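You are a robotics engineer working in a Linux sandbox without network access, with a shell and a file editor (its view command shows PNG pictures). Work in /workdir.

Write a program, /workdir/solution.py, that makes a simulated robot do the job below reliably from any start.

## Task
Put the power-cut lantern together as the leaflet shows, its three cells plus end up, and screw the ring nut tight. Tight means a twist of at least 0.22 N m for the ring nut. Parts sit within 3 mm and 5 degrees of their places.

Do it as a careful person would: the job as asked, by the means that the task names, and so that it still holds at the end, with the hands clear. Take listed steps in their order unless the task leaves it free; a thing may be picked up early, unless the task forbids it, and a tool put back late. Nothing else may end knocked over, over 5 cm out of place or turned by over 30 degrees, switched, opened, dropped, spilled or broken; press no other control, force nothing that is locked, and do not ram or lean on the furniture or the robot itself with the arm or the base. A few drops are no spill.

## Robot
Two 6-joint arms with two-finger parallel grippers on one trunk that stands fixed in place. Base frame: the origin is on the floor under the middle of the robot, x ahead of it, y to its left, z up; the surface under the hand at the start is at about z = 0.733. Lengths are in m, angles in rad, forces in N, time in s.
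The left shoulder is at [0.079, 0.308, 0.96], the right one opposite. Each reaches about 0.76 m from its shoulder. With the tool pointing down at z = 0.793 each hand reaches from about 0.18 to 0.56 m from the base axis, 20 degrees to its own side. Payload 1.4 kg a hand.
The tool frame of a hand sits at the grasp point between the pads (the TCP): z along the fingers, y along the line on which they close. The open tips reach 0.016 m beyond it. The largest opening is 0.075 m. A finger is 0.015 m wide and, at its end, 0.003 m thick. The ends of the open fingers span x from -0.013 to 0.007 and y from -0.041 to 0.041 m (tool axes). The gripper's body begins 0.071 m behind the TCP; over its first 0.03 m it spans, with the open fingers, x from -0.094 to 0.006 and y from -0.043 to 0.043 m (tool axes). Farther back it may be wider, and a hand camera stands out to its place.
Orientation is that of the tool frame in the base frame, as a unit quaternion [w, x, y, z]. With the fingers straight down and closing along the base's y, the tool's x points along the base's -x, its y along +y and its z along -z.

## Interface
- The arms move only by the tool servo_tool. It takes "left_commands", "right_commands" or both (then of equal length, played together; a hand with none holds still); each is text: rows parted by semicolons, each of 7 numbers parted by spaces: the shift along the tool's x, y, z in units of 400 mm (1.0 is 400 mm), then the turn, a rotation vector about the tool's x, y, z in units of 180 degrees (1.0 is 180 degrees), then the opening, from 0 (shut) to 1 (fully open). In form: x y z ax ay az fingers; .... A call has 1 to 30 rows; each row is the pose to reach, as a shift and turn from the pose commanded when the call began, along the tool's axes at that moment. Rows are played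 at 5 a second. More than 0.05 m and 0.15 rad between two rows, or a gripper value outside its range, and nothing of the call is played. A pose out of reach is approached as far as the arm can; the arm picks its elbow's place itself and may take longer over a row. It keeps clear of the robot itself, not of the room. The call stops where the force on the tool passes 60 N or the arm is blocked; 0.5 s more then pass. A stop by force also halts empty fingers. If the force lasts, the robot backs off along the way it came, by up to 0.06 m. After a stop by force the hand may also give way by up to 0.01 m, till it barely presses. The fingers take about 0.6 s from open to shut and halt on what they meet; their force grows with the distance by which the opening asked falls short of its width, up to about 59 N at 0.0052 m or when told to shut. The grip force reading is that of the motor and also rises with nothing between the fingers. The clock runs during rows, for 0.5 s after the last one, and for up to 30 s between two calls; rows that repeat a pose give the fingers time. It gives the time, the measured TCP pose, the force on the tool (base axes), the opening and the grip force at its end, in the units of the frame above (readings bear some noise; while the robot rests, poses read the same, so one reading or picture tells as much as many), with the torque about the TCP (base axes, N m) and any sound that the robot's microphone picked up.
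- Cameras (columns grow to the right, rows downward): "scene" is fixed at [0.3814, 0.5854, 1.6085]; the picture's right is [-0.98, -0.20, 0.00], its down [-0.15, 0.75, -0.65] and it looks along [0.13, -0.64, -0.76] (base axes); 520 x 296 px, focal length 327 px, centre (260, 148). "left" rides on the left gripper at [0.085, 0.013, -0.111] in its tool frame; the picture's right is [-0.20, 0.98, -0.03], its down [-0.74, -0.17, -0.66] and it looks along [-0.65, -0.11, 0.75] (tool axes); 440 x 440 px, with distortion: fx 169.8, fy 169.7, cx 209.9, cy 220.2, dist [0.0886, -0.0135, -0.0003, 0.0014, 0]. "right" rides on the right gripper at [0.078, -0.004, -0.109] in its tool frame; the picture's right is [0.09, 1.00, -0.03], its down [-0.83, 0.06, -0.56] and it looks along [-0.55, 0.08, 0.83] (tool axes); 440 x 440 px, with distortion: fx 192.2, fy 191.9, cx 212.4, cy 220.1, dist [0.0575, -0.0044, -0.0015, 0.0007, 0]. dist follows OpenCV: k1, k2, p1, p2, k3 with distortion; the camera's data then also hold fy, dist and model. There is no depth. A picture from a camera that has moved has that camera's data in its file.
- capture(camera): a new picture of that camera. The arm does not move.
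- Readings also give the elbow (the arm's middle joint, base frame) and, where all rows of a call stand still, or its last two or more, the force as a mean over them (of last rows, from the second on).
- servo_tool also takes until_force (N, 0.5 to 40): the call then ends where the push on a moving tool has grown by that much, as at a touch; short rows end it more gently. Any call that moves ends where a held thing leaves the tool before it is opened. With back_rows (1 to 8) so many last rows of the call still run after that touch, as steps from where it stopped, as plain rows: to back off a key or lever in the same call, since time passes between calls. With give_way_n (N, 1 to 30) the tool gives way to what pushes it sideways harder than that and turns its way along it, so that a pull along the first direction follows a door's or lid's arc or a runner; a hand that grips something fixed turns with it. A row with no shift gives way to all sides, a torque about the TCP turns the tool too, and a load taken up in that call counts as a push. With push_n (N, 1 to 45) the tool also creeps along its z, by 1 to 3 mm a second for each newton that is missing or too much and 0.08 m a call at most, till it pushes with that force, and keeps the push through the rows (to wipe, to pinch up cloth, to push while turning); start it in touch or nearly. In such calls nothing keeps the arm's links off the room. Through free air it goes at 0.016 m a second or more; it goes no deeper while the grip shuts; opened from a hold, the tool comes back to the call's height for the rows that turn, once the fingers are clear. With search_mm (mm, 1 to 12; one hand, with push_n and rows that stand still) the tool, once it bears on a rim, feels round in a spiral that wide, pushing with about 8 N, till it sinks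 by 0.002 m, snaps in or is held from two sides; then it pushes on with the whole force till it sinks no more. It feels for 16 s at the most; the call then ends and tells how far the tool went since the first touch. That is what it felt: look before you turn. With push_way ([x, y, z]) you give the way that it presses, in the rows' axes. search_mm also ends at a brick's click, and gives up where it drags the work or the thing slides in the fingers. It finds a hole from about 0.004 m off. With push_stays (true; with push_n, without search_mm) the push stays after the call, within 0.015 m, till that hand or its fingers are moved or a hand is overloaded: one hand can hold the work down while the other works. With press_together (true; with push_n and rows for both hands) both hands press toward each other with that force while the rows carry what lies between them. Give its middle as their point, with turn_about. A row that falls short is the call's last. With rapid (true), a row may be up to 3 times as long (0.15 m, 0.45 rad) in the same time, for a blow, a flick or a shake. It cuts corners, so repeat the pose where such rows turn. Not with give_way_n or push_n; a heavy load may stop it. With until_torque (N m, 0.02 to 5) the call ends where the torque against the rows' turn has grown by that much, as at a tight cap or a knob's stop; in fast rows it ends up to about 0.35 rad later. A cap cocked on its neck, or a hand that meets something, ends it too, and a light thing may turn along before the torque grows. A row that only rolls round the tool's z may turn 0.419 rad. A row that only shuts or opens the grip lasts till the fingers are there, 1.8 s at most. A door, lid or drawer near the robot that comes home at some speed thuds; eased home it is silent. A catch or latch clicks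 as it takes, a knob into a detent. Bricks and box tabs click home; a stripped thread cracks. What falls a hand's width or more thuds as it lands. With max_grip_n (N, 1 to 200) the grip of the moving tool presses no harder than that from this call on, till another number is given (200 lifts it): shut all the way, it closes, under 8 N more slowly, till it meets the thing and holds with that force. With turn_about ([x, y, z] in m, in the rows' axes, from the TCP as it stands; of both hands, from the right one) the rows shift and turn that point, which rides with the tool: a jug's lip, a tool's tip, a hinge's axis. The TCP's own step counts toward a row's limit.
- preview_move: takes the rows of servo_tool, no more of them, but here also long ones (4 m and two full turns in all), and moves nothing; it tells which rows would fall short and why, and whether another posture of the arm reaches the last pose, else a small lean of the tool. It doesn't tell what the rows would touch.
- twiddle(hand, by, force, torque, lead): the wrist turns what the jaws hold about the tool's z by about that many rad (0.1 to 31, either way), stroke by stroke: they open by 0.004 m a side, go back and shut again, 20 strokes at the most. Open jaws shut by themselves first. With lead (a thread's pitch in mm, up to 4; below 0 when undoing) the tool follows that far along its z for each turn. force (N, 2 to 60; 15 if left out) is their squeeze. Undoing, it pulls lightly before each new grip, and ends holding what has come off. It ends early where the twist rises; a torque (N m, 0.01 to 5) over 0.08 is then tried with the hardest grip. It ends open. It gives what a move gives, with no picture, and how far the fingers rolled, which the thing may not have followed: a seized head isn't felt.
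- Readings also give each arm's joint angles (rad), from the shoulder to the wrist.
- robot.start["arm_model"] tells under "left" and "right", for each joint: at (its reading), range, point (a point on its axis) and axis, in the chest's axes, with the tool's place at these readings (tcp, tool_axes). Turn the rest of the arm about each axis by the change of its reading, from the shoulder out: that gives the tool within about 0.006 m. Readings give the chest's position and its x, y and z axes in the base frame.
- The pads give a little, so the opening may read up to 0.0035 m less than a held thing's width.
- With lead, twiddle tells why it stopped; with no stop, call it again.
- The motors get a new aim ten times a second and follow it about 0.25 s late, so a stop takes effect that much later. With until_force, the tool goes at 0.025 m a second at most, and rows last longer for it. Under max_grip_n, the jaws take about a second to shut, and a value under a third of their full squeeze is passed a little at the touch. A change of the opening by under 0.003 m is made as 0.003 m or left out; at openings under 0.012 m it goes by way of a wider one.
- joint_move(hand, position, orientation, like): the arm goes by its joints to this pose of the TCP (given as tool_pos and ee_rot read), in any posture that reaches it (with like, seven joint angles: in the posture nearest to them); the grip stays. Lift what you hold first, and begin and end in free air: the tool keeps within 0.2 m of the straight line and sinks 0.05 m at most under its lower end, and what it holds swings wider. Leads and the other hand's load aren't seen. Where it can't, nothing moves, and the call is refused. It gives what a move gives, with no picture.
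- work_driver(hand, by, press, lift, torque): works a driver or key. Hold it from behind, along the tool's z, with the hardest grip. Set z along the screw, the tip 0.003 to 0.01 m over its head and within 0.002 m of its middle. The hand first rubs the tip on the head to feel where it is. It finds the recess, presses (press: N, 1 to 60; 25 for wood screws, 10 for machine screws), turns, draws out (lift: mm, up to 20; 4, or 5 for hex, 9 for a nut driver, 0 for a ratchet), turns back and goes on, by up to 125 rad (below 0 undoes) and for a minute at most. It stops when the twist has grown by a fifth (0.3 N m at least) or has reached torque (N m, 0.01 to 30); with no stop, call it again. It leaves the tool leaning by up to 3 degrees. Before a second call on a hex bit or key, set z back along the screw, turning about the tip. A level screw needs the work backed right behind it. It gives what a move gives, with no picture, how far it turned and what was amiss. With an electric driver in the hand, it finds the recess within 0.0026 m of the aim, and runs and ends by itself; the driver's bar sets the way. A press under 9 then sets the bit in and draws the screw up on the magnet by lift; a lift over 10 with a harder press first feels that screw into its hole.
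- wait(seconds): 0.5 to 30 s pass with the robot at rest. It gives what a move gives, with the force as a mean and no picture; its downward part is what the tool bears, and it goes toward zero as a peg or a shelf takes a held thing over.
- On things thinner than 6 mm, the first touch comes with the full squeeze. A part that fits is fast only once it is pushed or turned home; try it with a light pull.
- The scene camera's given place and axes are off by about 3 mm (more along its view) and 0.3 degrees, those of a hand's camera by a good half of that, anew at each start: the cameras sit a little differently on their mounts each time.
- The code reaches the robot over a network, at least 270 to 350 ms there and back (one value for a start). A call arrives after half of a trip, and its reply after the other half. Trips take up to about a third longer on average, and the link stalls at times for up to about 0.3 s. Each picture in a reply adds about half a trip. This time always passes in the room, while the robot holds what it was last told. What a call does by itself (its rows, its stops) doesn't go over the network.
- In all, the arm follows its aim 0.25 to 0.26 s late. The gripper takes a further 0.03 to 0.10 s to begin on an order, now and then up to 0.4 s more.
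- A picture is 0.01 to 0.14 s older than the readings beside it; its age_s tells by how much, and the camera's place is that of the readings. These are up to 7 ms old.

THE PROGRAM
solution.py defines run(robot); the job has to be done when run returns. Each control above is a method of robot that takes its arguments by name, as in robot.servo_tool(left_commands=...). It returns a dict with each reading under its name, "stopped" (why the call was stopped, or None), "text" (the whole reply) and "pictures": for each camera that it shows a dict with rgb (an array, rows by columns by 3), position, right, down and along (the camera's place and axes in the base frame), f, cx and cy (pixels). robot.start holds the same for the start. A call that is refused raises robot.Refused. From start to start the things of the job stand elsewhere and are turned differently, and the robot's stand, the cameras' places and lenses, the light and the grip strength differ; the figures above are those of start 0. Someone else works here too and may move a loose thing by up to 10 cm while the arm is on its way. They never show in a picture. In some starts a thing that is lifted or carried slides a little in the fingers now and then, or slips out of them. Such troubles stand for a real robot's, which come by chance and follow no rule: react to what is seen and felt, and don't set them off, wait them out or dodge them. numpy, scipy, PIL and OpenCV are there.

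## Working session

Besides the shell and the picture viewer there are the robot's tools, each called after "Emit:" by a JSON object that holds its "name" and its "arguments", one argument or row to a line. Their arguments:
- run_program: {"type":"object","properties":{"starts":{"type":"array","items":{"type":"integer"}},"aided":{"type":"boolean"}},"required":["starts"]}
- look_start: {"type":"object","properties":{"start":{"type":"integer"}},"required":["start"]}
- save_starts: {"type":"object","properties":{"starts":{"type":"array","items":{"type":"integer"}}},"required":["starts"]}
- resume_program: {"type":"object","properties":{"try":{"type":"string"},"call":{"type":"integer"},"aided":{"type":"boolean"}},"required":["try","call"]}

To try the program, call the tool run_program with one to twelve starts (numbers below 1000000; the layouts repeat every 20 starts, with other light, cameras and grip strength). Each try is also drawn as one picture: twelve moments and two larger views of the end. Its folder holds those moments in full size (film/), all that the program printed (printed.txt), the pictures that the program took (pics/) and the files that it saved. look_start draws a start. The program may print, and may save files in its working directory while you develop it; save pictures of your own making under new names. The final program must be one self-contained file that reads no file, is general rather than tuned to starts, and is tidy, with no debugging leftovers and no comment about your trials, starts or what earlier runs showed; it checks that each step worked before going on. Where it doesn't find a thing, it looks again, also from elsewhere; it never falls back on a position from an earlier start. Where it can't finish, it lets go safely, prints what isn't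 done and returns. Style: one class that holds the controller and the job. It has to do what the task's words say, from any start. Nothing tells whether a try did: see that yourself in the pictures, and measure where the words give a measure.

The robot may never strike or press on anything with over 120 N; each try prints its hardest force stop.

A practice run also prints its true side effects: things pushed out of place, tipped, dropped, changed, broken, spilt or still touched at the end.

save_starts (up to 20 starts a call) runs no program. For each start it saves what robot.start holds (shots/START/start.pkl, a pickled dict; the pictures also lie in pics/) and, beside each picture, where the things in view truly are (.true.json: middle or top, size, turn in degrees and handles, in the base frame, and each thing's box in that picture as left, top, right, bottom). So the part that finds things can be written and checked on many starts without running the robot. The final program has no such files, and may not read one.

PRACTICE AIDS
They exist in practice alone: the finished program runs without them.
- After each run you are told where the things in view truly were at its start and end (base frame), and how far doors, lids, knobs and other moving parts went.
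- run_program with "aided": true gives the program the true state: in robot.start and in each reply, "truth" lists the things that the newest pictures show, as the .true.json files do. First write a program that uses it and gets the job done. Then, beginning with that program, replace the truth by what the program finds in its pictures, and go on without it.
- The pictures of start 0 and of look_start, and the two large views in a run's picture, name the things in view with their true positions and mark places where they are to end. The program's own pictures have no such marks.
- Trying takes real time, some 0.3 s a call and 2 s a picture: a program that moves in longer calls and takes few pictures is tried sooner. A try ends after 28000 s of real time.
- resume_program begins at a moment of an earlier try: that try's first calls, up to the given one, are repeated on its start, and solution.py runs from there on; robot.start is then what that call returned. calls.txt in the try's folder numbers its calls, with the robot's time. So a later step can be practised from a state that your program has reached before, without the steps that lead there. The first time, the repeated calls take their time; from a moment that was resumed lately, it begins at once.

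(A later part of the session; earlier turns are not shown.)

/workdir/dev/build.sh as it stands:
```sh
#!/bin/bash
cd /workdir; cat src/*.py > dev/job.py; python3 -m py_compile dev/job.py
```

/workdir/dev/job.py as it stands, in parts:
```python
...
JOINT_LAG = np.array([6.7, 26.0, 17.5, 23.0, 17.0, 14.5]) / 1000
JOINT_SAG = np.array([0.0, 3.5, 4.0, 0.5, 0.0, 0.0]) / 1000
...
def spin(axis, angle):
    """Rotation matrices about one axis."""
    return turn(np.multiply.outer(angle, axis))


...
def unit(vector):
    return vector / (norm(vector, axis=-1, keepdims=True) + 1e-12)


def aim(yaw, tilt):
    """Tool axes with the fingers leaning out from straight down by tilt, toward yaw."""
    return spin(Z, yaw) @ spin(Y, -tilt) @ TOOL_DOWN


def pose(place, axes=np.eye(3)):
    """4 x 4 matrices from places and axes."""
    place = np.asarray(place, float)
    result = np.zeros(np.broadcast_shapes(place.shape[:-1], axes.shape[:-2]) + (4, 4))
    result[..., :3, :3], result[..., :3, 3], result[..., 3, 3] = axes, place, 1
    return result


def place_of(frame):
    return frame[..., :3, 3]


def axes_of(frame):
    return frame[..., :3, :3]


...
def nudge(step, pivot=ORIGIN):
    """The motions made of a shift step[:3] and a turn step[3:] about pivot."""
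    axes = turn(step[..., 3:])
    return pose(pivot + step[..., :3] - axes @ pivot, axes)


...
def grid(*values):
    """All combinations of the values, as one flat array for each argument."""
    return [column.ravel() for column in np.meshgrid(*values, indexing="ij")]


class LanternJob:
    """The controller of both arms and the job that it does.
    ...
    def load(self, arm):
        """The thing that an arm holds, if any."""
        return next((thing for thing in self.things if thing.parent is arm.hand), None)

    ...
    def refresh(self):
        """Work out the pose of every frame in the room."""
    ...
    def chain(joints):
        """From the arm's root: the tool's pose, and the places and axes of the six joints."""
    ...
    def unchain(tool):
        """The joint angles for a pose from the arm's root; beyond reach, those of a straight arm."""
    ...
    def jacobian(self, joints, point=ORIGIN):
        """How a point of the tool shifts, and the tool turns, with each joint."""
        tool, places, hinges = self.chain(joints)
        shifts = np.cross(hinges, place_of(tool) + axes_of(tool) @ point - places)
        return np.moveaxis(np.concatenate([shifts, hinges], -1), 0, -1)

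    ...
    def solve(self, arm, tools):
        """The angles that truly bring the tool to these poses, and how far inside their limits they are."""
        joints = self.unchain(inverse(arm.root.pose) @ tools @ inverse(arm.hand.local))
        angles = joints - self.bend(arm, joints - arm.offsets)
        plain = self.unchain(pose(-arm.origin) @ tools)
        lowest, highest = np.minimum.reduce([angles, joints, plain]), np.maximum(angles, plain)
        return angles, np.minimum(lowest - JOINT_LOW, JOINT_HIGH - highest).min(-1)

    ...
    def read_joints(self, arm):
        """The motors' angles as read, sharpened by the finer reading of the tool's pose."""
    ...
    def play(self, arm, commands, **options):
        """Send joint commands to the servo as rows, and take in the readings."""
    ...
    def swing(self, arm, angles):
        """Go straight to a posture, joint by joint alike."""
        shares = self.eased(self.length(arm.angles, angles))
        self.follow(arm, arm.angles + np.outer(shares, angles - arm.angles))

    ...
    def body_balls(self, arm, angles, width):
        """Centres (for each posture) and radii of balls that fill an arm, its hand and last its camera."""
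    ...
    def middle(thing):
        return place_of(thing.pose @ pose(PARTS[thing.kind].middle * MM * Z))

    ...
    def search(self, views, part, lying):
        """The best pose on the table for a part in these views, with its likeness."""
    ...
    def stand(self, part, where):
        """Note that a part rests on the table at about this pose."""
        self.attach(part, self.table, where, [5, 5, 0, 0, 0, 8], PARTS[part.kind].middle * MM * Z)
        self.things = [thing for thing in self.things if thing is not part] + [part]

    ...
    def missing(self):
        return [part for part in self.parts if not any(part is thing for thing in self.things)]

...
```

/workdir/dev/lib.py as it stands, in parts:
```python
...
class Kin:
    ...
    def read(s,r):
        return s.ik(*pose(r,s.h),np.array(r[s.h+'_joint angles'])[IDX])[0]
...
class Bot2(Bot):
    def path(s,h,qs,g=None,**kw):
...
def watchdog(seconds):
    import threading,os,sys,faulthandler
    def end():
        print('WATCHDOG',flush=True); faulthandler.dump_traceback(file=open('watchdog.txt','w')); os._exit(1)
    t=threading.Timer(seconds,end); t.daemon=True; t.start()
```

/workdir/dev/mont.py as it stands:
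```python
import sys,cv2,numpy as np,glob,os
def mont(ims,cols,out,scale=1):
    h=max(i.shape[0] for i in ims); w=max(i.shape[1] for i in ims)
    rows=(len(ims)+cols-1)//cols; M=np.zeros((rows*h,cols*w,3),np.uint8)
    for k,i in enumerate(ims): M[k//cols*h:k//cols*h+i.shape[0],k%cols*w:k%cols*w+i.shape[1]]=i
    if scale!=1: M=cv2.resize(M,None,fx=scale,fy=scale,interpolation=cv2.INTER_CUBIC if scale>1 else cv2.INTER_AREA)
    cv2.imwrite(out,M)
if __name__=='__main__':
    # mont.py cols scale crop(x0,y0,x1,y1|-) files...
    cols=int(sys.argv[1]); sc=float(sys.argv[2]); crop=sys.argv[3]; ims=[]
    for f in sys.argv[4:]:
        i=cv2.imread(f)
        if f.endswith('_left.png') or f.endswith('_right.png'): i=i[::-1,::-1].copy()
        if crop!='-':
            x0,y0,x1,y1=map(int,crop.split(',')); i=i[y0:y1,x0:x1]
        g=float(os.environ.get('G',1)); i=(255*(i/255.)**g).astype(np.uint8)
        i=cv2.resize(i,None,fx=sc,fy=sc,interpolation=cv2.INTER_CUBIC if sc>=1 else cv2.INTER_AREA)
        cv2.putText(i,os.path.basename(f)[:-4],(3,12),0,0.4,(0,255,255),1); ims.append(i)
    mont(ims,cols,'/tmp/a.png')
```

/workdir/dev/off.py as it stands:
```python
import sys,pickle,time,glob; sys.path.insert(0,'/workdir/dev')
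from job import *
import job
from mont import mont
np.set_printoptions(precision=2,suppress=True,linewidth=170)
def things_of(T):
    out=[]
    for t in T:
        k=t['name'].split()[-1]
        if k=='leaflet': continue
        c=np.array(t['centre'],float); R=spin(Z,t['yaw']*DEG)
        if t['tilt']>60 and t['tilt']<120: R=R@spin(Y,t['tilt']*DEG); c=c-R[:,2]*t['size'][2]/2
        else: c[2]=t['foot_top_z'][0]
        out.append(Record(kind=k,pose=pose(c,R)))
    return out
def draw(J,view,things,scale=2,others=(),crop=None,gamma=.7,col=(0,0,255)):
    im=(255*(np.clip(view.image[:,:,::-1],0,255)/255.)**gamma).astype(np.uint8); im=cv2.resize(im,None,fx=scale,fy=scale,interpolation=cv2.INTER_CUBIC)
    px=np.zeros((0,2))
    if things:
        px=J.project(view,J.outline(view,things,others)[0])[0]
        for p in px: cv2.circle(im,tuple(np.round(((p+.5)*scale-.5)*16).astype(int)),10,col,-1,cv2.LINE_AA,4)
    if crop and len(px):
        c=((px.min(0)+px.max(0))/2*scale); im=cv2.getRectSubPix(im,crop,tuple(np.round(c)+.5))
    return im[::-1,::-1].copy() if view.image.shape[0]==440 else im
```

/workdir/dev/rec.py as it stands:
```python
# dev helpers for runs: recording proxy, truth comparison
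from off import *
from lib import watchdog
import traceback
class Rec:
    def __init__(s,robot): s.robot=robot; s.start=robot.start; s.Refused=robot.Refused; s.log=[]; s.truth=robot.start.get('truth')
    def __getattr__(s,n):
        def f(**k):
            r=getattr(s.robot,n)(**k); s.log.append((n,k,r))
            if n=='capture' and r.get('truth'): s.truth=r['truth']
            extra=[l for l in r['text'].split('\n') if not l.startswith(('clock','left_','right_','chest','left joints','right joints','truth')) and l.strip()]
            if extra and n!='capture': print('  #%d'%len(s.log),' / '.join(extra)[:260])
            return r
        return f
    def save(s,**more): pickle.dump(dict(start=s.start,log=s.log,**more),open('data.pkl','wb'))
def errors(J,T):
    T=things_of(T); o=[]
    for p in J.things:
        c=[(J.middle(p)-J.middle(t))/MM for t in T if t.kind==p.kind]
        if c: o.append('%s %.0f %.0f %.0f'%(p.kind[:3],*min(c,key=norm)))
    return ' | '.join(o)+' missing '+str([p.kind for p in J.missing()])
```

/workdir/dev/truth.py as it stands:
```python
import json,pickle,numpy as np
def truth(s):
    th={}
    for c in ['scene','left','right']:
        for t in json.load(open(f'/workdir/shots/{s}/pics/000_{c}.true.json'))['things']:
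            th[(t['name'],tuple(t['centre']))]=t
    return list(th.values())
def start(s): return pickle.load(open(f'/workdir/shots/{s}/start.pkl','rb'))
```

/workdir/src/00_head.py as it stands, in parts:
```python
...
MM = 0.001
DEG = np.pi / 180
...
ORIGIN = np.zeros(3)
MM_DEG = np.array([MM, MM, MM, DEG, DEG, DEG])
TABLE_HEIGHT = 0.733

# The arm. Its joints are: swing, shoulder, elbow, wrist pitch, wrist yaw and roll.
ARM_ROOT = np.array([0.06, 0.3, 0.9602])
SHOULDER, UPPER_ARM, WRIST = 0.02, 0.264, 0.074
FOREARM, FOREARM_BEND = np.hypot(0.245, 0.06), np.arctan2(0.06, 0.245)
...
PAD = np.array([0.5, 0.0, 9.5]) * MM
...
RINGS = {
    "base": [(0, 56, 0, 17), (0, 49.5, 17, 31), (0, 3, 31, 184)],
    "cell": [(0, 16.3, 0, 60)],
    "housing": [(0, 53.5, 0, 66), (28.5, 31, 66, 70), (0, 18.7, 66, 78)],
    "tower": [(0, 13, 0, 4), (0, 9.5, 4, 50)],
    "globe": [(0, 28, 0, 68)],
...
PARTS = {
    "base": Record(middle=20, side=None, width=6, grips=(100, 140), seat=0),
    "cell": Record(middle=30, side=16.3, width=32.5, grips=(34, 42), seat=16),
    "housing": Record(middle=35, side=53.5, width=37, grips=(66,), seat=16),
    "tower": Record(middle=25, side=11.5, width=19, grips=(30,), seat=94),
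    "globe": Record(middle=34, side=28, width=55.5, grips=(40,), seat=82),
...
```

```bash
cd /workdir; sed -n 60,100p dev/lib.py; head -c 3500 runs/005_start0/printed.txt; echo; head -c 1500 runs/003_start0/printed.txt; ls old
```

```text
        if e>1e-3: print('unreach',h,p,e)
        return s.play(h,qs+[q],g,**kw)
    def snap(s,c,tag=''):
        r=s.robot.capture(camera=c); s.pics.append(dict(cam=c,tag=tag,pic=r['pictures'][c],truth=r.get('truth'),r={k:v for k,v in s.r.items() if k!='pictures'},qc=dict(s.qc))); return r
    def save(s): pickle.dump(dict(log=s.log,pics=s.pics,start=s.robot.start),open('data.pkl','wb'))
DB=np.array([6.7,26,17.5,25.5,19,14.5])*1e-3; BIAS=np.array([0,-3.5,-4,-0.5,0,0])*1e-3
class Bot2(Bot):
    def path(s,h,qs,g=None,**kw):
        q=s.q(h); off=s.qc[h]-q; out=[]
        for i,t in enumerate(qs):
            d=t-q; mv=np.abs(d)>3e-4; off=np.where(mv,BIAS+DB*np.sign(d),off)
            if i==0: out+= [(s.qc[h]+q+0.9*off)/2,q+0.9*off]
            out.append(t+off); q=np.where(mv,t,q)
        rows=[];prev=s.qc[h]
        for c in out:
            (p0,R0),(p1,R1)=s.kin[h].fk(prev),s.kin[h].fk(c)
            n=int(max(np.linalg.norm(p1-p0)/0.04,np.linalg.norm(lg(R0.T@R1))/0.12))+1
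            rows+=[prev+(c-prev)*k/n for k in range(1,n+1)]; prev=c
        rows.append(rows[-1])
        for i in range(0,len(rows),30): s.play(h,rows[i:i+30],g,**kw)
        return s.r
    def go(s,h,p,R,g=None,step=0.025,fine=0,joint=False,**kw):
        k=s.kin[h]; q=s.q(h); p0,R0=k.fk(q); d=np.array(p)-p0; w=lg(R@R0.T); n=int(max(np.linalg.norm(d)/step,np.linalg.norm(w)/0.09))+3; qs=[]
        for i in range(1,n+1):
            u=i/n; u=u-np.sin(2*np.pi*u)/2/np.pi*0.7
            q,e=k.ik(p0+d*u,rv(w*u)@R0,q); qs.append(q)
        if e>1e-3: print('unreach',h,p,e)
        s.path(h,qs,g,**kw)
        for i in range(fine):
            if np.linalg.norm(pose(s.r,h)[0]-p)<0.0012: break
            s.go(h,p,R)
        return s.r
    def grip(s,h,g,**kw): return s.play(h,[s.qc[h]]*4,g,**kw)
def find(tr,name,i=0): return [t for t in tr if name in t['name']][i]
def watchdog(seconds):
    import threading,os,sys,faulthandler
    def end():
        print('WATCHDOG',flush=True); faulthandler.dump_traceback(file=open('watchdog.txt','w')); os._exit(1)
    t=threading.Timer(seconds,end); t.daemon=True; t.start()

/workdir/runs/003_start0 ['.link', 'solution.py', 'printed.txt', 'pics'] True 3.13.15 (main, Aug  5 2026, 12:25:43) [GCC 15.3.0] 2 ['Refused', 'start']
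[{'name': 'lantern base', 'centre': [0.545, -0.124, 0.825], 'size': [0.112, 0.112, 0.184], 'yaw': 152.0, 'tilt': 0, 'foot_top_z': [0.733, 0.917]}, {'name': 'dry cell', 'centre': [0.451, -0.133, 0.764], 'size': [0.033, 0.033, 0.061], 'yaw': 83.0, 'tilt': 0, 'foot_top_z': [0.733, 0.794]}, {'name': 'dry cell', 'centre': [0.476, -0.409, 0.764], 'size': [0.033, 0.033, 0.061], 'yaw': 24.0, 'tilt': 0, 'foot_top_z': [0.733, 0.794]}, {'name': 'dry cell', 'centre': [0.499, 0.269, 0.764], 'size': [0.033, 0.033, 0.061], 'yaw': 141.0, 'tilt': 0, 'foot_top_z': [0.733, 0.794]}, {'name': 'battery housing', 'centre': [0.612, 0.074, 0.772], 'size': [0.11, 0.11, 0.078], 'yaw': -55.0, 'tilt': 0, 'foot_top_z': [0.733, 0.811]}, {'name': 'light tower', 'centre': [0.389, 0.17, 0.758], 'size': [0.026, 0.026, 0.05], 'yaw': 128.0, 'tilt': 0, 'foot_top_z': [0.733, 0.783]}, {'name': 'lantern globe', 'centre': [0.396, -0.155, 0.767], 'size': [0.056, 0.055, 0.068], 'yaw': -84.0, 'tilt': 0, 'foot_top_z': [0.733, 0.801]}, {'name': 'lantern hood', 'centre': [0.587, -0.309, 0.747], 'size': [0.092, 0.092, 0.028], 'yaw': -175.0, 'tilt': 0, 'foot_top_z': [0.733, 0.761]}, {'name': 'ring nut', 'centre': [0.419, 0.072, 0.747], 'size': [0.028, 0.028, 0.038], 'yaw': -102.0, 'tilt': 90, 'foot_top_z': [0.733, 0.761]}]
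go left [0.45 0.2  1.  ] err [-14.1   4.   -0.3] [ 0.job_v0.py
src_v0
```

```bash
cd /workdir; cat > solution.py <<'E'
import sys; sys.path.insert(0,'/workdir/dev')
from rec import *
np.set_printoptions(precision=1,suppress=True,linewidth=200,formatter={'float':lambda x:'%5.1f'%x})
def run(robot):
    watchdog(600); R=Rec(robot); J=LanternJob(R)
    try:
        a,b=J.arms; J.swing(a,J.solve(a,pose([.44,.15,.99],aim(-.4,.6)))[0])
        m=[a.motors]
        def show(t): print(t,'%.1f'%J.reply['clock'],'dm',(a.motors-m[0])*1e3,'c-m',(a.command-a.motors)*1e3); m[0]=a.motors
        show('moved')
        for i in range(2): J.play(a,np.tile(a.command,(10,1))); show('still')
        J.swing(b,b.angles+[.1,0,0,0,0,0]); show('other')
        for i in range(4): J.play(a,a.command+np.outer([1,2,3,4,5,4,3,2,1,0],[0,0,0,0,0,.002])); show('roll ')
        J.swing(a,a.angles+.03); show('moved')
        for i in range(4): J.play(a,a.command+np.outer([.5,1,1],[.003]*6)); show('step3')
        for i in range(3): J.play(a,a.command+np.outer(np.linspace(0,1,15),[.003]*6)); show('slow3')
        for i in range(10): J.play(a,a.command-np.outer([.5,1,1],JOINT_LAG*.3)); show('back ')
        for i in range(3):
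            J.swing(a,a.angles+.03*J.random.choice([-1,1],6)); t=a.angles-JOINT_SAG; m[0]=a.angles
            k=np.arange(24); J.play(a,t+np.outer(np.cos(k*np.pi/3)*np.clip(1.2-k/18,0,9),a.command-t)); show('degau')
    except Exception: traceback.print_exc(file=sys.stdout)
E
dev/build.sh
```

```text
(no output)
```

Emit:
{"name": "run_program", "arguments": {
  "starts": [0],
  "aided": true
}}

```text
start 0: the program ran to its end; ended at 81 s after 32 calls; force stops 0; side effects: none; picture: runs/012_start0/film.png
truly, at the start (base frame, m): lantern base middle [0.545, -0.124, 0.825], turned 152.0 degrees; dry cell middle [0.451, -0.133, 0.764], turned 83.0 degrees; dry cell middle [0.476, -0.409, 0.764], turned 24.0 degrees; dry cell middle [0.499, 0.269, 0.764], turned 141.0 degrees; battery housing middle [0.612, 0.074, 0.772], turned -55.0 degrees; light tower middle [0.389, 0.17, 0.758], turned 128.0 degrees; lantern globe middle [0.396, -0.155, 0.767], turned -84.0 degrees; lantern hood middle [0.587, -0.309, 0.747], turned -175.0 degrees; ring nut middle [0.419, 0.072, 0.747], turned -102.0 degrees
truly, at the end (base frame, m): lantern base middle [0.545, -0.124, 0.825], turned 152.0 degrees; dry cell middle [0.451, -0.133, 0.764], turned 83.0 degrees; dry cell middle [0.476, -0.409, 0.764], turned 24.0 degrees; dry cell middle [0.499, 0.269, 0.764], turned 141.0 degrees; battery housing middle [0.612, 0.074, 0.772], turned -55.0 degrees; light tower middle [0.389, 0.17, 0.758], turned 128.0 degrees; lantern globe middle [0.396, -0.155, 0.767], turned -84.0 degrees; lantern hood middle [0.587, -0.309, 0.747], turned -175.0 degrees; ring nut middle [0.419, 0.072, 0.747], turned -102.0 degrees
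   0.0   0.0] c-m [-11.0  16.3 -25.0 -23.7 -15.5 -21.8]
other 12.5 dm [  0.0   0.0   0.0   0.0   0.0   0.0] c-m [-11.0  16.3 -25.0 -23.7 -15.5 -21.8]
roll  15.3 dm [ -3.6   0.2  -3.1  -4.9   0.1  -6.7] c-m [ -7.3  16.1 -21.9 -18.8 -15.6 -15.1]
roll  18.1 dm [  0.0  -0.2  -0.1   0.1  -0.0  -0.0] c-m [ -7.3  16.3 -21.8 -18.9 -15.6 -15.1]
roll  21.0 dm [  0.1   1.6  -3.8  -0.9   0.3   0.2] c-m [ -7.5  14.7 -18.0 -18.0 -15.9 -15.3]
roll  23.8 dm [  0.0   0.0   0.0   0.0   0.0   0.0] c-m [ -7.5  14.7 -18.0 -18.0 -15.9 -15.3]
moved 26.0 dm [ 33.0  26.5  24.5  35.2  33.2  27.2] c-m [  9.3  18.2  20.2  19.1  17.2  18.4]
step3 27.5 dm [  4.8   0.3  13.3   0.1  -0.3   8.9] c-m [  7.5  20.9   9.9  21.9  20.5  12.5]
step3 28.9 dm [  3.8   0.3   3.0   0.1   3.8   0.4] c-m [  6.8  23.6  10.0  24.8  19.7  15.0]
step3 30.3 dm [  5.2   8.4  -0.4   7.1   1.6   6.8] c-m [  4.5  18.2  13.4  20.7  21.1  11.2]
step3 31.8 dm [  0.3   2.2   0.7   1.1   2.2   0.2] c-m [  7.3  19.0  15.7  22.7  21.9  14.0]
slow3 35.7 dm [  5.6  -0.1  16.2  -0.5   3.6   2.8] c-m [  4.7  22.1   2.4  26.1  21.2  14.2]
slow3 39.5 dm [  3.0   4.5   0.6   5.8   4.1   5.1] c-m [  4.7  20.7   4.8  23.3  20.2  12.1]
slow3 43.3 dm [  4.0   5.4  -0.9   5.0   3.3   6.6] c-m [  3.6  18.2   8.7  21.3  19.8   8.5]
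back  44.8 dm [ -0.9  -1.0  -0.3   3.7  -0.7  -1.4] c-m [  2.5  11.5   3.8  10.7  15.4   5.5]
back  46.2 dm [ -0.6  -0.5  -0.3  -0.5   0.0  -0.3] c-m [  1.1   4.2  -1.2   4.3  10.2   1.5]
back  47.7 dm [ -0.4   0.1  -0.7   0.6  -1.1   0.6] c-m [ -0.6  -3.7  -5.7  -3.2   6.2  -3.5]
back  49.1 dm [ -2.5  -0.5  -0.5  -0.6   0.5  -0.9] c-m [ -0.0 -11.0 -10.4  -9.5   0.6  -6.9]
back  50.6 dm [  0.2  -0.9   0.6  -1.0  -1.9  -0.8] c-m [ -2.2 -17.8 -16.3 -15.4  -2.6 -10.4]
back  52.0 dm [ -2.2   0.2  -2.6  -0.1   0.6  -1.8] c-m [ -2.0 -25.9 -18.9 -22.2  -8.3 -13.0]
back  53.5 dm [  1.2  -5.0  -2.5  -3.9  -1.9  -2.4] c-m [ -5.3 -28.7 -21.7 -25.2 -11.5 -14.9]
back  55.0 dm [ -1.2 -12.7  -4.0 -10.4   0.0   0.2] c-m [ -6.1 -23.8 -22.9 -21.7 -16.6 -19.5]
back  56.4 dm [ -0.5  -3.2  -5.2  -3.3  -2.3  -8.9] c-m [ -7.6 -28.4 -23.0 -25.3 -19.4 -15.0]
back  57.9 dm [ -4.6  -3.2 -14.3  -1.9  -4.3  -3.8] c-m [ -5.0 -33.0 -13.9 -30.3 -20.2 -15.6]
degau 65.6 dm [ -3.4  -1.7  -0.7   1.1   3.0  -1.2] c-m [  3.4  -1.8  -3.3  -1.6  -3.0   1.2]
degau 73.2 dm [ -1.8  -0.8  -6.2   4.0   0.9  -0.1] c-m [  1.8  -2.7   2.2  -4.5  -0.9   0.1]
degau 81.1 dm [  1.1   3.6  -0.1   3.1  -2.8   2.2] c-m [ -1.1  -7.1  -3.9  -3.6   2.8  -2.2]
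```

```bash
cd /workdir/dev
cat > t7.py <<'E'
from off import *
np.set_printoptions(precision=2,suppress=True,linewidth=200)
for s in (1,2,3,12,9):
    d=pickle.load(open(f'../runs/011_start{s}/data.pkl','rb'))
    J=LanternJob(Record(start=d['start'])); C={a.name:J.chain(a.command)[0] for a in J.arms}; A=[];B=[]
    for n,k,r in d['log']:
        if n!='servo_tool': continue
        a=J.arms['right_commands' in k]; row=np.array(k[a.name+'_commands'].split(';')[-1].split(),float)
        C[a.name]=C[a.name]@nudge(np.r_[row[:3]*.4,row[3:6]*np.pi]); J.reply=r; m=J.read_joints(a)
        A.append(J.unchain(C[a.name])-m); B.append(-J.jacobian(m).T@np.r_[r[a.name+'_wrist_force'],r[a.name+'_moment']])
    A=np.array(A);B=np.array(B); P=np.array([np.polyfit(A[:,j],B[:,j],1) for j in range(6)])
    print(s,len(A),P[:,0],P[:,1],(B-A*P[:,0]-P[:,1]).std(0),'lag',np.abs(A+JOINT_SAG).mean(0)*1e3)
E
python3 t7.py; cat lay.py | head -30; python3 lay.py >/dev/null
```

```text
1 52 [ 35.08 -13.54  72.91 -21.79  -0.78   3.44] [ 0.05 -0.32  0.17 -0.03 -0.01  0.  ] [0.25 0.66 0.61 1.   0.11 0.06] lag [ 6.97 25.71 20.02 22.79 16.08 13.26]
2 52 [ 24.85  -4.79  68.12 -10.3    1.55   3.57] [-0.02 -0.    0.09  0.16 -0.03 -0.  ] [0.3  0.65 0.59 0.98 0.13 0.07] lag [ 8.14 26.06 18.22 19.66 14.8  15.01]
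3 52 [ 32.77  -7.03  67.73 -21.79  -1.47   4.46] [ 0.03 -0.09  0.17  0.01  0.01  0.01] [0.23 0.64 0.44 0.85 0.12 0.06] lag [ 7.63 25.46 20.5  24.41 15.91 15.74]
12 52 [36.37 -3.5  69.46 -8.52  0.24  3.9 ] [-0.01 -0.16  0.16 -0.04  0.02  0.01] [0.21 0.65 0.56 0.96 0.13 0.07] lag [ 7.49 25.46 17.74 19.69 16.54 12.94]
9 8 [ 45.02 -20.42  63.39 -14.58  -6.08   5.3 ] [ 0.07 -0.15  0.06 -0.36  0.02  0.  ] [0.46 0.13 0.33 0.98 0.12 0.13] lag [ 8.   24.86 22.14 20.26 20.58 16.09]
from off import *
from truth import *
ims=[]
for s in range(20):
    T=truth(s); im=np.full((270,420,3),255,np.uint8); f=lambda p:(int(210-p[1]*300),int(300-p[0]*300))
    line='%2d '%s
    for sd in (1,-1):
        for r in (.43,.68): cv2.circle(im,f((.06,.3*sd)),int(r*300),(210,210,210))
    for t in sorted(T,key=lambda t:t['name'].split()[-1]):
        k=t['name'].split()[-1]; c=np.array(t['centre'])
        if k=='leaflet':
            P=c+np.array([[a*t['size'][0]/2,b*t['size'][1]/2,0] for a,b in((1,1),(1,-1),(-1,-1),(-1,1))])@spin(Z,t['yaw']*DEG).T; cv2.polylines(im,[np.array([f(p) for p in P])],True,(0,0,0))
            g=min(norm(np.maximum(np.abs((np.array(u['centre'])-c)@spin(Z,t['yaw']*DEG))[:2]-np.array(t['size'][:2])/2,0)) for u in T if u is not t); line+='leafgap %.3f '%g; continue
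        cv2.circle(im,f(c),int(t['size'][0]*150),(0,0,200)); cv2.putText(im,k[:3],(f(c)[0]-10,f(c)[1]+3),0,.35,(0,0,0))
        d=np.hypot(c[0]-.06,abs(c[1])-.3); line+='%s %.2f '%(k[:3],d)
        if k=='nut': cv2.line(im,f(c),f(c+.06*spin(Z,t['yaw']*DEG)[:,0]),(200,0,0),2)
    cv2.putText(im,str(s),(5,15),0,.5,(0,0,0)); cv2.rectangle(im,(0,0),(419,269),(0,0,0)); ims.append(im); print(line)
mont(ims,4,'/tmp/a.png')
```

View /tmp/a.png

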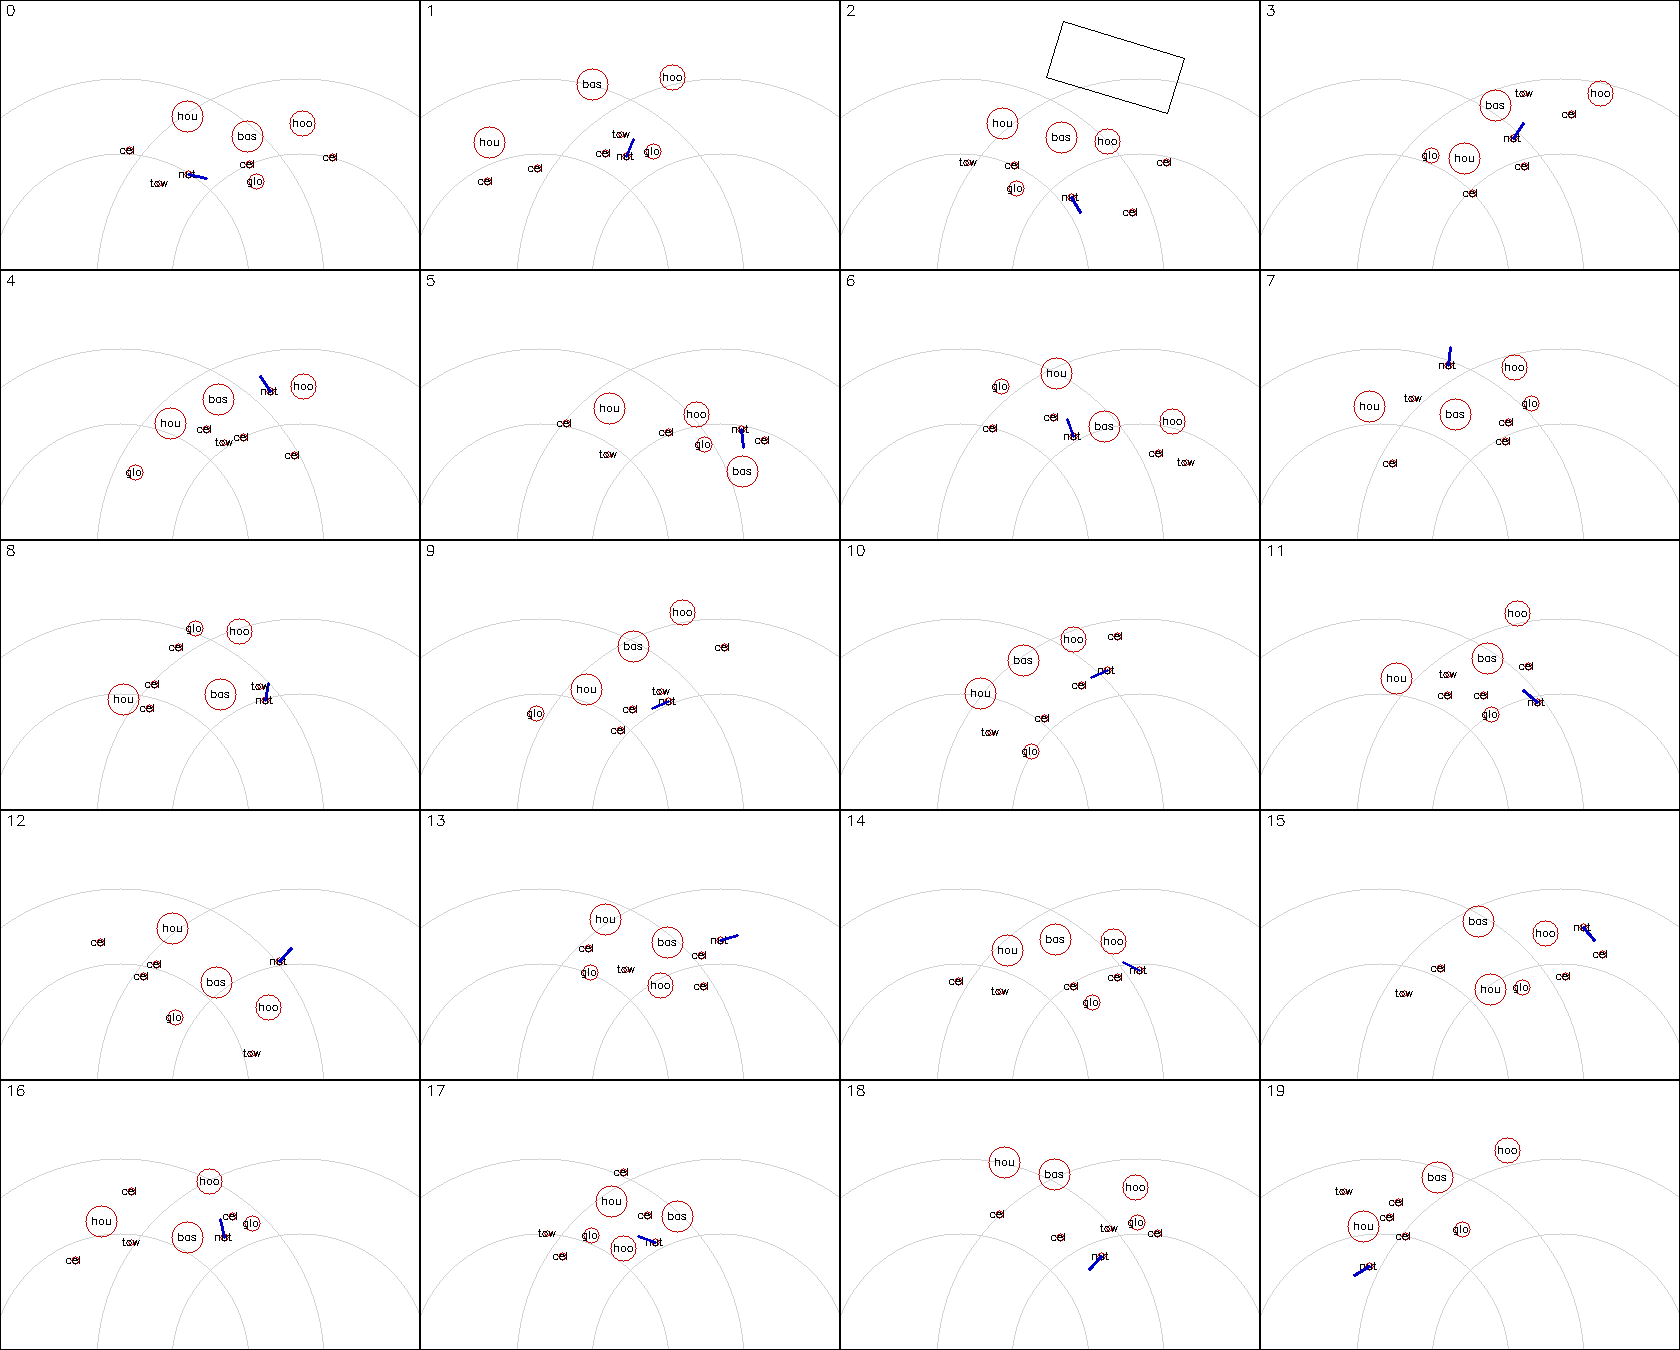

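```bash
cd /workdir; cat > src/60_plan.py <<'E'
    # ---------------------------------------------------------------- keeping clear

    @staticmethod
    def gaps(things, centres):
        """The distance from each point to the nearest of the things."""
        squares = np.ones(centres.shape[:-1], np.float32)
        for thing in things:
            x, y, z = np.moveaxis(((centres - place_of(thing.pose)) @ axes_of(thing.pose)).astype(np.float32), -1, 0)
            radius = np.sqrt(x * x + y * y)
            for inner, outer, foot, top in np.float32(RINGS[thing.kind]) * np.float32(MM):
                squares = np.minimum(squares, (radius - radius.clip(inner, outer)) ** 2 + (z - z.clip(foot, top)) ** 2)
        return np.sqrt(squares)

    @staticmethod
    def outside(hull, places):
        """How far each place lies outside a convex patch of the table."""
        return (places[..., :2] @ hull.equations[:, :2].T + hull.equations[:, 2]).max(-1)

    def clearance(self, things, centres):
        """The distance from each point to the things, the table, the robot's trunk and unknown ground."""
        height = centres[..., 2] - self.table.pose[2, 3]
        trunk = np.maximum(centres[..., 0] - TRUNK_FRONT, centres[..., 2] - TRUNK_TOP)
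        unknown = np.maximum(FREE_BORDER - self.outside(self.room, centres), height - FREE_HEIGHT)
        return np.minimum.reduce([self.gaps(things, centres), height, trunk, unknown])

    @staticmethod
    def tightness(gaps, radii):
        """A cost for how near a set of balls comes to something; the fingers' small ones may come nearest."""
        room = ((gaps - radii) / (1 * MM + 0.25 * radii)).min(-1)
        return np.where(room > 0.6, 2 / np.maximum(room, 0.6), np.inf)

    def hardship(self, arm, tools, width, things, rise=0.03):
        """A cost for holding each pose, lifting from it and backing away; infinite where that can't be done."""
        costs, back = np.zeros(len(tools)), self.way_back(tools)
        for shift in (ORIGIN, back, back / 2, rise * Z, rise * Z / 2):
            some = np.flatnonzero(np.isfinite(costs))
            if len(some):
                angles, slack = self.solve(arm, (pose(shift) @ tools)[some])
                costs[some[slack <= 0]] = np.inf
                some, angles, slack = some[slack > 0], angles[slack > 0], slack[slack > 0]
            if len(some):
                centres, radii = self.body_balls(arm, angles, width)
                cost = self.tightness(self.clearance(things, centres), radii) + 0.1 / (slack + 0.07)
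                costs[some] = np.maximum(costs[some], cost + 0.1 * (angles[:, 4:] ** 2).sum(1))
        return costs

    @staticmethod
    def way_back(tools):
        """The shift that takes open fingers off what is between them."""
        return 0.06 * unit(Z - 0.7 * tools[..., :3, 2])

    # ---------------------------------------------------------------- planning

    @staticmethod
    def grasps(kind, angles, floor):
        """Poses of the tool in a part's axes, with the fingers at these angles to its axis."""
        height = floor + 2.5 + 6.5 * (np.abs(np.sin(angles)) + np.abs(np.cos(angles)))
        return pose(np.multiply.outer(height * MM, Z), aim(0, angles)) @ pose(-PAD)

E
python3 - <<'E'
import re
p='/workdir/src/00_head.py'; s=open(p).read()
s=s.replace("TABLE_HEIGHT = 0.733\n","""TABLE_HEIGHT = 0.733
TRUNK_FRONT, TRUNK_TOP = 0.13, 0.92
# Other things may stand farther than FREE_BORDER from the parts, and up to FREE_HEIGHT high.
FREE_BORDER, FREE_HEIGHT = 0.13, 0.29
""")
open(p,'w').write(s)
E
dev/build.sh; cd dev; cat > sim.py <<'E'
# offline: a job whose things are put in from the truth
from off import *
from truth import *
def make(s):
    J=LanternJob(Record(start=start(s))); T=things_of(truth(s))
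    J.table.local=pose(Z*[t for t in T if t.kind=='base'][0].pose[2,3]); J.refresh()
    for t in T: J.stand([p for p in J.missing() if p.kind==t.kind][0],t.pose)
    P=np.array([J.middle(t)[:2] for t in J.things]); J.area=ConvexHull(P); J.room=ConvexHull(np.r_[P,[[0,.5],[0,-.5]]])
    return J
E
cat > t8.py <<'E'
from sim import *
np.set_printoptions(precision=1,suppress=True,linewidth=200,formatter={'float':lambda x:'%4.1f'%x})
J=make(0); a=J.arms[1]; z0=J.table.pose[2,3]; J.room=ConvexHull(np.array([[0,1],[0,-1],[1,1],[1,-1.]]))
tilts=np.arange(-20,95,10)*DEG; print('tilts',tilts/DEG)
yw,tl=grid(np.arange(24)*15*DEG,tilts)
for r in (.40,.47,.54,.60):
    print('r',r)
    B=pose([.06+r,-.3,z0]); base=Record(kind='base',pose=B)
    for kind,fl,rise in (('housing',66,.185),('tower',30,.11),('globe',40,.12),('hood',15,.06),('nut',0,.03)):
        T=B@pose(Z*PARTS[kind].seat*MM,spin(Z,yw))@J.grasps(kind,tl,fl)
        c=J.hardship(a,T,(PARTS[kind].width+16)*MM,[base],rise).reshape(24,-1); print('%-12s'%kind,c.min(0))
    for fl in (34,42):
      for ang in (0,60,90,120,180):
        cups=[B@pose(spin(Z,(ang+k)*DEG)@X*.0276+.016*Z) for k in (0,120,240)]
        T=cups[0]@pose(ORIGIN,spin(Z,yw))@J.grasps('cell',tl,fl)
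        c=[J.hardship(a,T,.0405,[base]+[Record(kind='cell',pose=q) for q in cups[1:n]],.06).reshape(24,-1).min(0) for n in (1,3)]; print('cell %d %3d '%(fl,ang),*c)
E
time python3 t8.py
```

```text
tilts [-20.0 -10.0  0.0 10.0 20.0 30.0 40.0 50.0 60.0 70.0 80.0 90.0]
r 0.4
housing      [ 1.4  2.9  inf  inf  inf  inf  inf  1.1  0.7  0.8  2.9  inf]
tower        [ 0.9  1.1  1.7  0.6  0.6  0.6  0.6  0.6  0.6  0.7  0.8  inf]
globe        [ 1.0  1.3  inf  0.7  0.6  0.6  0.6  0.6  0.6  0.7  0.8  inf]
hood         [ 0.8  0.9  1.2  0.5  0.4  0.3  0.4  0.4  0.5  0.6  0.8  inf]
nut          [ 0.9  1.1  1.5  0.6  0.3  0.3  0.3  0.4  0.4  0.6  0.8  inf]
cell 34   0  [ inf  1.3  1.3  inf  inf  inf  inf  inf  inf  inf  inf  inf] [ inf  1.3  1.3  inf  inf  inf  inf  inf  inf  inf  inf  inf]
cell 34  60  [ 1.8  1.3  1.2  inf  inf  inf  inf  1.2  1.4  inf  inf  inf] [ 1.8  1.3  1.2  inf  inf  inf  inf  1.2  1.4  inf  inf  inf]
cell 34  90  [ inf  1.2  1.2  inf  inf  inf  4.2  0.9  0.9  inf  inf  inf] [ inf  1.2  1.2  inf  inf  inf  4.2  0.9  0.9  inf  inf  inf]
cell 34 120  [ 1.9  1.1  1.3  inf  inf  inf  3.4  0.7  0.9  inf  inf  inf] [ 1.9  1.1  1.3  inf  inf  inf  3.4  0.7  0.9  inf  inf  inf]
cell 34 180  [ 1.9  1.8  inf  inf  inf  inf  3.3  0.7  0.9  inf  inf  inf] [ 1.9  1.9  inf  inf  inf  inf  3.3  0.7  0.9  inf  inf  inf]
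cell 42   0  [ inf  1.3  1.3  inf  inf  inf  inf  inf  inf  2.2  inf  inf] [ inf  1.3  1.3  inf  inf  inf  inf  inf  inf  inf  inf  inf]
cell 42  60  [ 1.4  1.1  1.2  inf  inf  inf  inf  1.2  1.4  2.2  inf  inf] [ 1.4  1.1  1.2  inf  inf  inf  inf  1.2  1.4  2.6  inf  inf]
cell 42  90  [ 2.1  1.0  1.2  inf  inf  inf  4.1  0.9  0.8  2.2  inf  inf] [ 2.1  1.0  1.2  inf  inf  inf  4.1  0.9  0.8  2.2  inf  inf]
cell 42 120  [ 1.6  1.0  1.3  inf  inf  inf  3.3  0.7  0.8  2.3  inf  inf] [ 1.6  1.0  1.3  inf  inf  inf  3.3  0.7  0.8  2.3  inf  inf]
cell 42 180  [ 1.7  1.8  inf  inf  inf  inf  3.2  0.7  0.8  2.3  inf  inf] [ 1.7  1.8  inf  inf  inf  inf  3.2  0.7  0.8  2.3  inf  inf]
r 0.47
housing      [ inf  inf  inf  inf  inf  inf  inf  1.0  0.6  0.7  2.8  inf]
tower        [ 1.4  inf  inf  inf  0.6  0.5  0.5  0.5  0.5  0.5  0.6  inf]
globe        [ 1.4  inf  inf  inf  0.6  0.6  0.5  0.5  0.5  0.5  0.6  inf]
hood         [ 1.3  1.6  inf  inf  0.4  0.3  0.3  0.4  0.4  0.4  0.5  0.9]
nut          [ 1.3  1.7  inf  inf  0.4  0.3  0.3  0.3  0.4  0.4  0.5  0.8]
cell 34   0  [ inf  inf  inf  inf  inf  inf  inf  inf  inf  inf  inf  inf] [ inf  inf  inf  inf  inf  inf  inf  inf  inf  inf  inf  inf]
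cell 34  60  [ 1.9  1.3  1.6  inf  inf  inf  inf  1.2  1.2  inf  inf  inf] [ 1.9  1.3  1.6  inf  inf  inf  inf  1.2  1.2  inf  inf  inf]
cell 34  90  [ inf  3.2  1.4  inf  inf  inf  inf  0.8  0.9  inf  inf  inf] [ inf  3.2  1.4  inf  inf  inf  inf  0.8  0.9  inf  inf  inf]
cell 34 120  [ inf  1.3  1.4  inf  inf  inf  3.4  0.7  0.8  inf  inf  inf] [ inf  1.3  1.4  inf  inf  inf  3.4  0.7  0.8  inf  inf  inf]
cell 34 180  [ 2.0  2.0  inf  inf  inf  inf  3.2  0.6  0.8  inf  inf  inf] [ 2.0  2.1  inf  inf  inf  inf  3.2  0.6  0.8  inf  inf  inf]
cell 42   0  [ inf  inf  inf  inf  inf  inf  inf  inf  inf  2.1  inf  inf] [ inf  inf  inf  inf  inf  inf  inf  inf  inf  inf  inf  inf]
cell 42  60  [ 1.5  1.2  1.6  inf  inf  inf  inf  1.2  1.1  2.1  inf  inf] [ 1.5  1.2  1.6  inf  inf  inf  inf  1.2  1.1  2.5  inf  inf]
cell 42  90  [ 2.2  2.0  1.8  inf  inf  inf  inf  0.8  0.7  2.1  inf  inf] [ 2.2  2.0  1.8  inf  inf  inf  inf  0.8  0.7  2.1  inf  inf]
cell 42 120  [ 2.2  1.1  1.4  inf  inf  inf  3.3  0.7  0.6  2.1  inf  inf] [ 2.2  1.1  1.4  inf  inf  inf  3.3  0.7  0.6  2.1  inf  inf]
cell 42 180  [ 1.9  2.0  inf  inf  inf  inf  3.1  0.6  0.7  2.1  inf  inf] [ 1.9  2.0  inf  inf  inf  inf  3.1  0.6  0.7  2.1  inf  inf]
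r 0.54
housing      [ inf  inf  inf  inf  inf  inf  inf  0.9  0.6  0.6  2.8  inf]
tower        [ inf  inf  inf  inf  inf  0.6  0.5  0.5  0.4  0.4  0.5  1.1]
globe        [ inf  inf  inf  inf  inf  0.7  0.5  0.5  0.5  0.4  0.6  1.2]
hood         [ inf  inf  inf  inf  inf  0.4  0.3  0.3  0.3  0.4  0.4  0.6]
nut          [ inf  inf  inf  inf  inf  0.4  0.3  0.3  0.3  0.3  0.4  0.6]
cell 34   0  [ inf  inf  inf  inf  inf  inf  inf  inf  inf  inf  inf  inf] [ inf  inf  inf  inf  inf  inf  inf  inf  inf  inf  inf  inf]
cell 34  60  [ 2.1  inf  inf  inf  inf  inf  inf  1.9  1.7  inf  inf  inf] [ 2.1  inf  inf  inf  inf  inf  inf  1.9  1.7  inf  inf  inf]
cell 34  90  [ inf  3.3  inf  inf  inf  inf  inf  0.8  0.8  inf  inf  inf] [ inf  3.3  inf  inf  inf  inf  inf  0.8  0.8  inf  inf  inf]
cell 34 120  [ inf  inf  inf  inf  inf  inf  3.4  0.6  0.7  inf  inf  inf] [ inf  inf  inf  inf  inf  inf  3.4  0.6  0.7  inf  inf  inf]
cell 34 180  [ 2.2  2.3  inf  inf  inf  inf  3.2  0.5  0.7  inf  inf  inf] [ 2.2  2.4  inf  inf  inf  inf  3.2  0.5  0.7  inf  inf  inf]
cell 42   0  [ inf  inf  inf  inf  inf  inf  inf  inf  inf  2.0  inf  inf] [ inf  inf  inf  inf  inf  inf  inf  inf  inf  inf  inf  inf]
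cell 42  60  [ 1.9  inf  inf  inf  inf  inf  inf  1.9  1.7  2.1  inf  inf] [ 1.9  inf  inf  inf  inf  inf  inf  1.9  1.7  2.4  inf  inf]
cell 42  90  [ 2.3  2.1  inf  inf  inf  inf  inf  0.8  0.7  2.1  inf  inf] [ 2.3  2.1  inf  inf  inf  inf  inf  0.8  0.7  2.1  inf  inf]
cell 42 120  [ 2.7  inf  inf  inf  inf  inf  3.3  0.6  0.6  2.1  inf  inf] [ 2.7  inf  inf  inf  inf  inf  3.3  0.6  0.6  2.1  inf  inf]
cell 42 180  [ 2.0  2.3  inf  inf  inf  inf  3.1  0.5  0.6  2.1  inf  inf] [ 2.0  2.3  inf  inf  inf  inf  3.1  0.5  0.6  2.1  inf  inf]
r 0.6
housing      [ inf  inf  inf  inf  inf  inf  inf  0.9  0.5  0.6  2.7  inf]
tower        [ inf  inf  inf  inf  inf  inf  1.5  0.5  0.4  0.4  0.5  1.0]
globe        [ inf  inf  inf  inf  inf  inf  inf  0.5  0.4  0.4  0.5  1.0]
hood         [ inf  inf  inf  inf  inf  inf  0.6  0.3  0.3  0.3  0.4  0.5]
nut          [ inf  inf  inf  inf  inf  inf  0.4  0.3  0.3  0.3  0.4  0.5]
cell 34   0  [ inf  inf  inf  inf  inf  inf  inf  inf  inf  inf  inf  inf] [ inf  inf  inf  inf  inf  inf  inf  inf  inf  inf  inf  inf]
cell 34  60  [ inf  inf  inf  inf  inf  inf  inf  inf  inf  inf  inf  inf] [ inf  inf  inf  inf  inf  inf  inf  inf  inf  inf  inf  inf]
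cell 34  90  [ inf  inf  inf  inf  inf  inf  inf  0.9  0.8  inf  inf  inf] [ inf  inf  inf  inf  inf  inf  inf  0.9  0.8  inf  inf  inf]
cell 34 120  [ inf  inf  inf  inf  inf  inf  inf  0.6  0.7  inf  inf  inf] [ inf  inf  inf  inf  inf  inf  inf  0.6  0.7  inf  inf  inf]
cell 34 180  [ inf  inf  inf  inf  inf  inf  3.2  0.5  0.7  inf  inf  inf] [ inf  inf  inf  inf  inf  inf  3.2  0.5  0.7  inf  inf  inf]
cell 42   0  [ inf  inf  inf  inf  inf  inf  inf  inf  inf  2.0  inf  inf] [ inf  inf  inf  inf  inf  inf  inf  inf  inf  inf  inf  inf]
cell 42  60  [ inf  inf  inf  inf  inf  inf  inf  inf  inf  2.0  inf  inf] [ inf  inf  inf  inf  inf  inf  inf  inf  inf  2.4  inf  inf]
cell 42  90  [ inf  inf  inf  inf  inf  inf  inf  0.9  0.7  2.1  inf  inf] [ inf  inf  inf  inf  inf  inf  inf  0.9  0.7  2.1  inf  inf]
cell 42 120  [ inf  inf  inf  inf  inf  inf  inf  0.6  0.5  2.0  inf  inf] [ inf  inf  inf  inf  inf  inf  inf  0.6  0.5  2.0  inf  inf]
cell 42 180  [ inf  inf  inf  inf  inf  inf  3.1  0.5  0.5  2.0  inf  inf] [ inf  inf  inf  inf  inf  inf  3.1  0.5  0.5  2.0  inf  inf]
real	0m0.967s
user	0m1.002s
sys	0m0.100s
```

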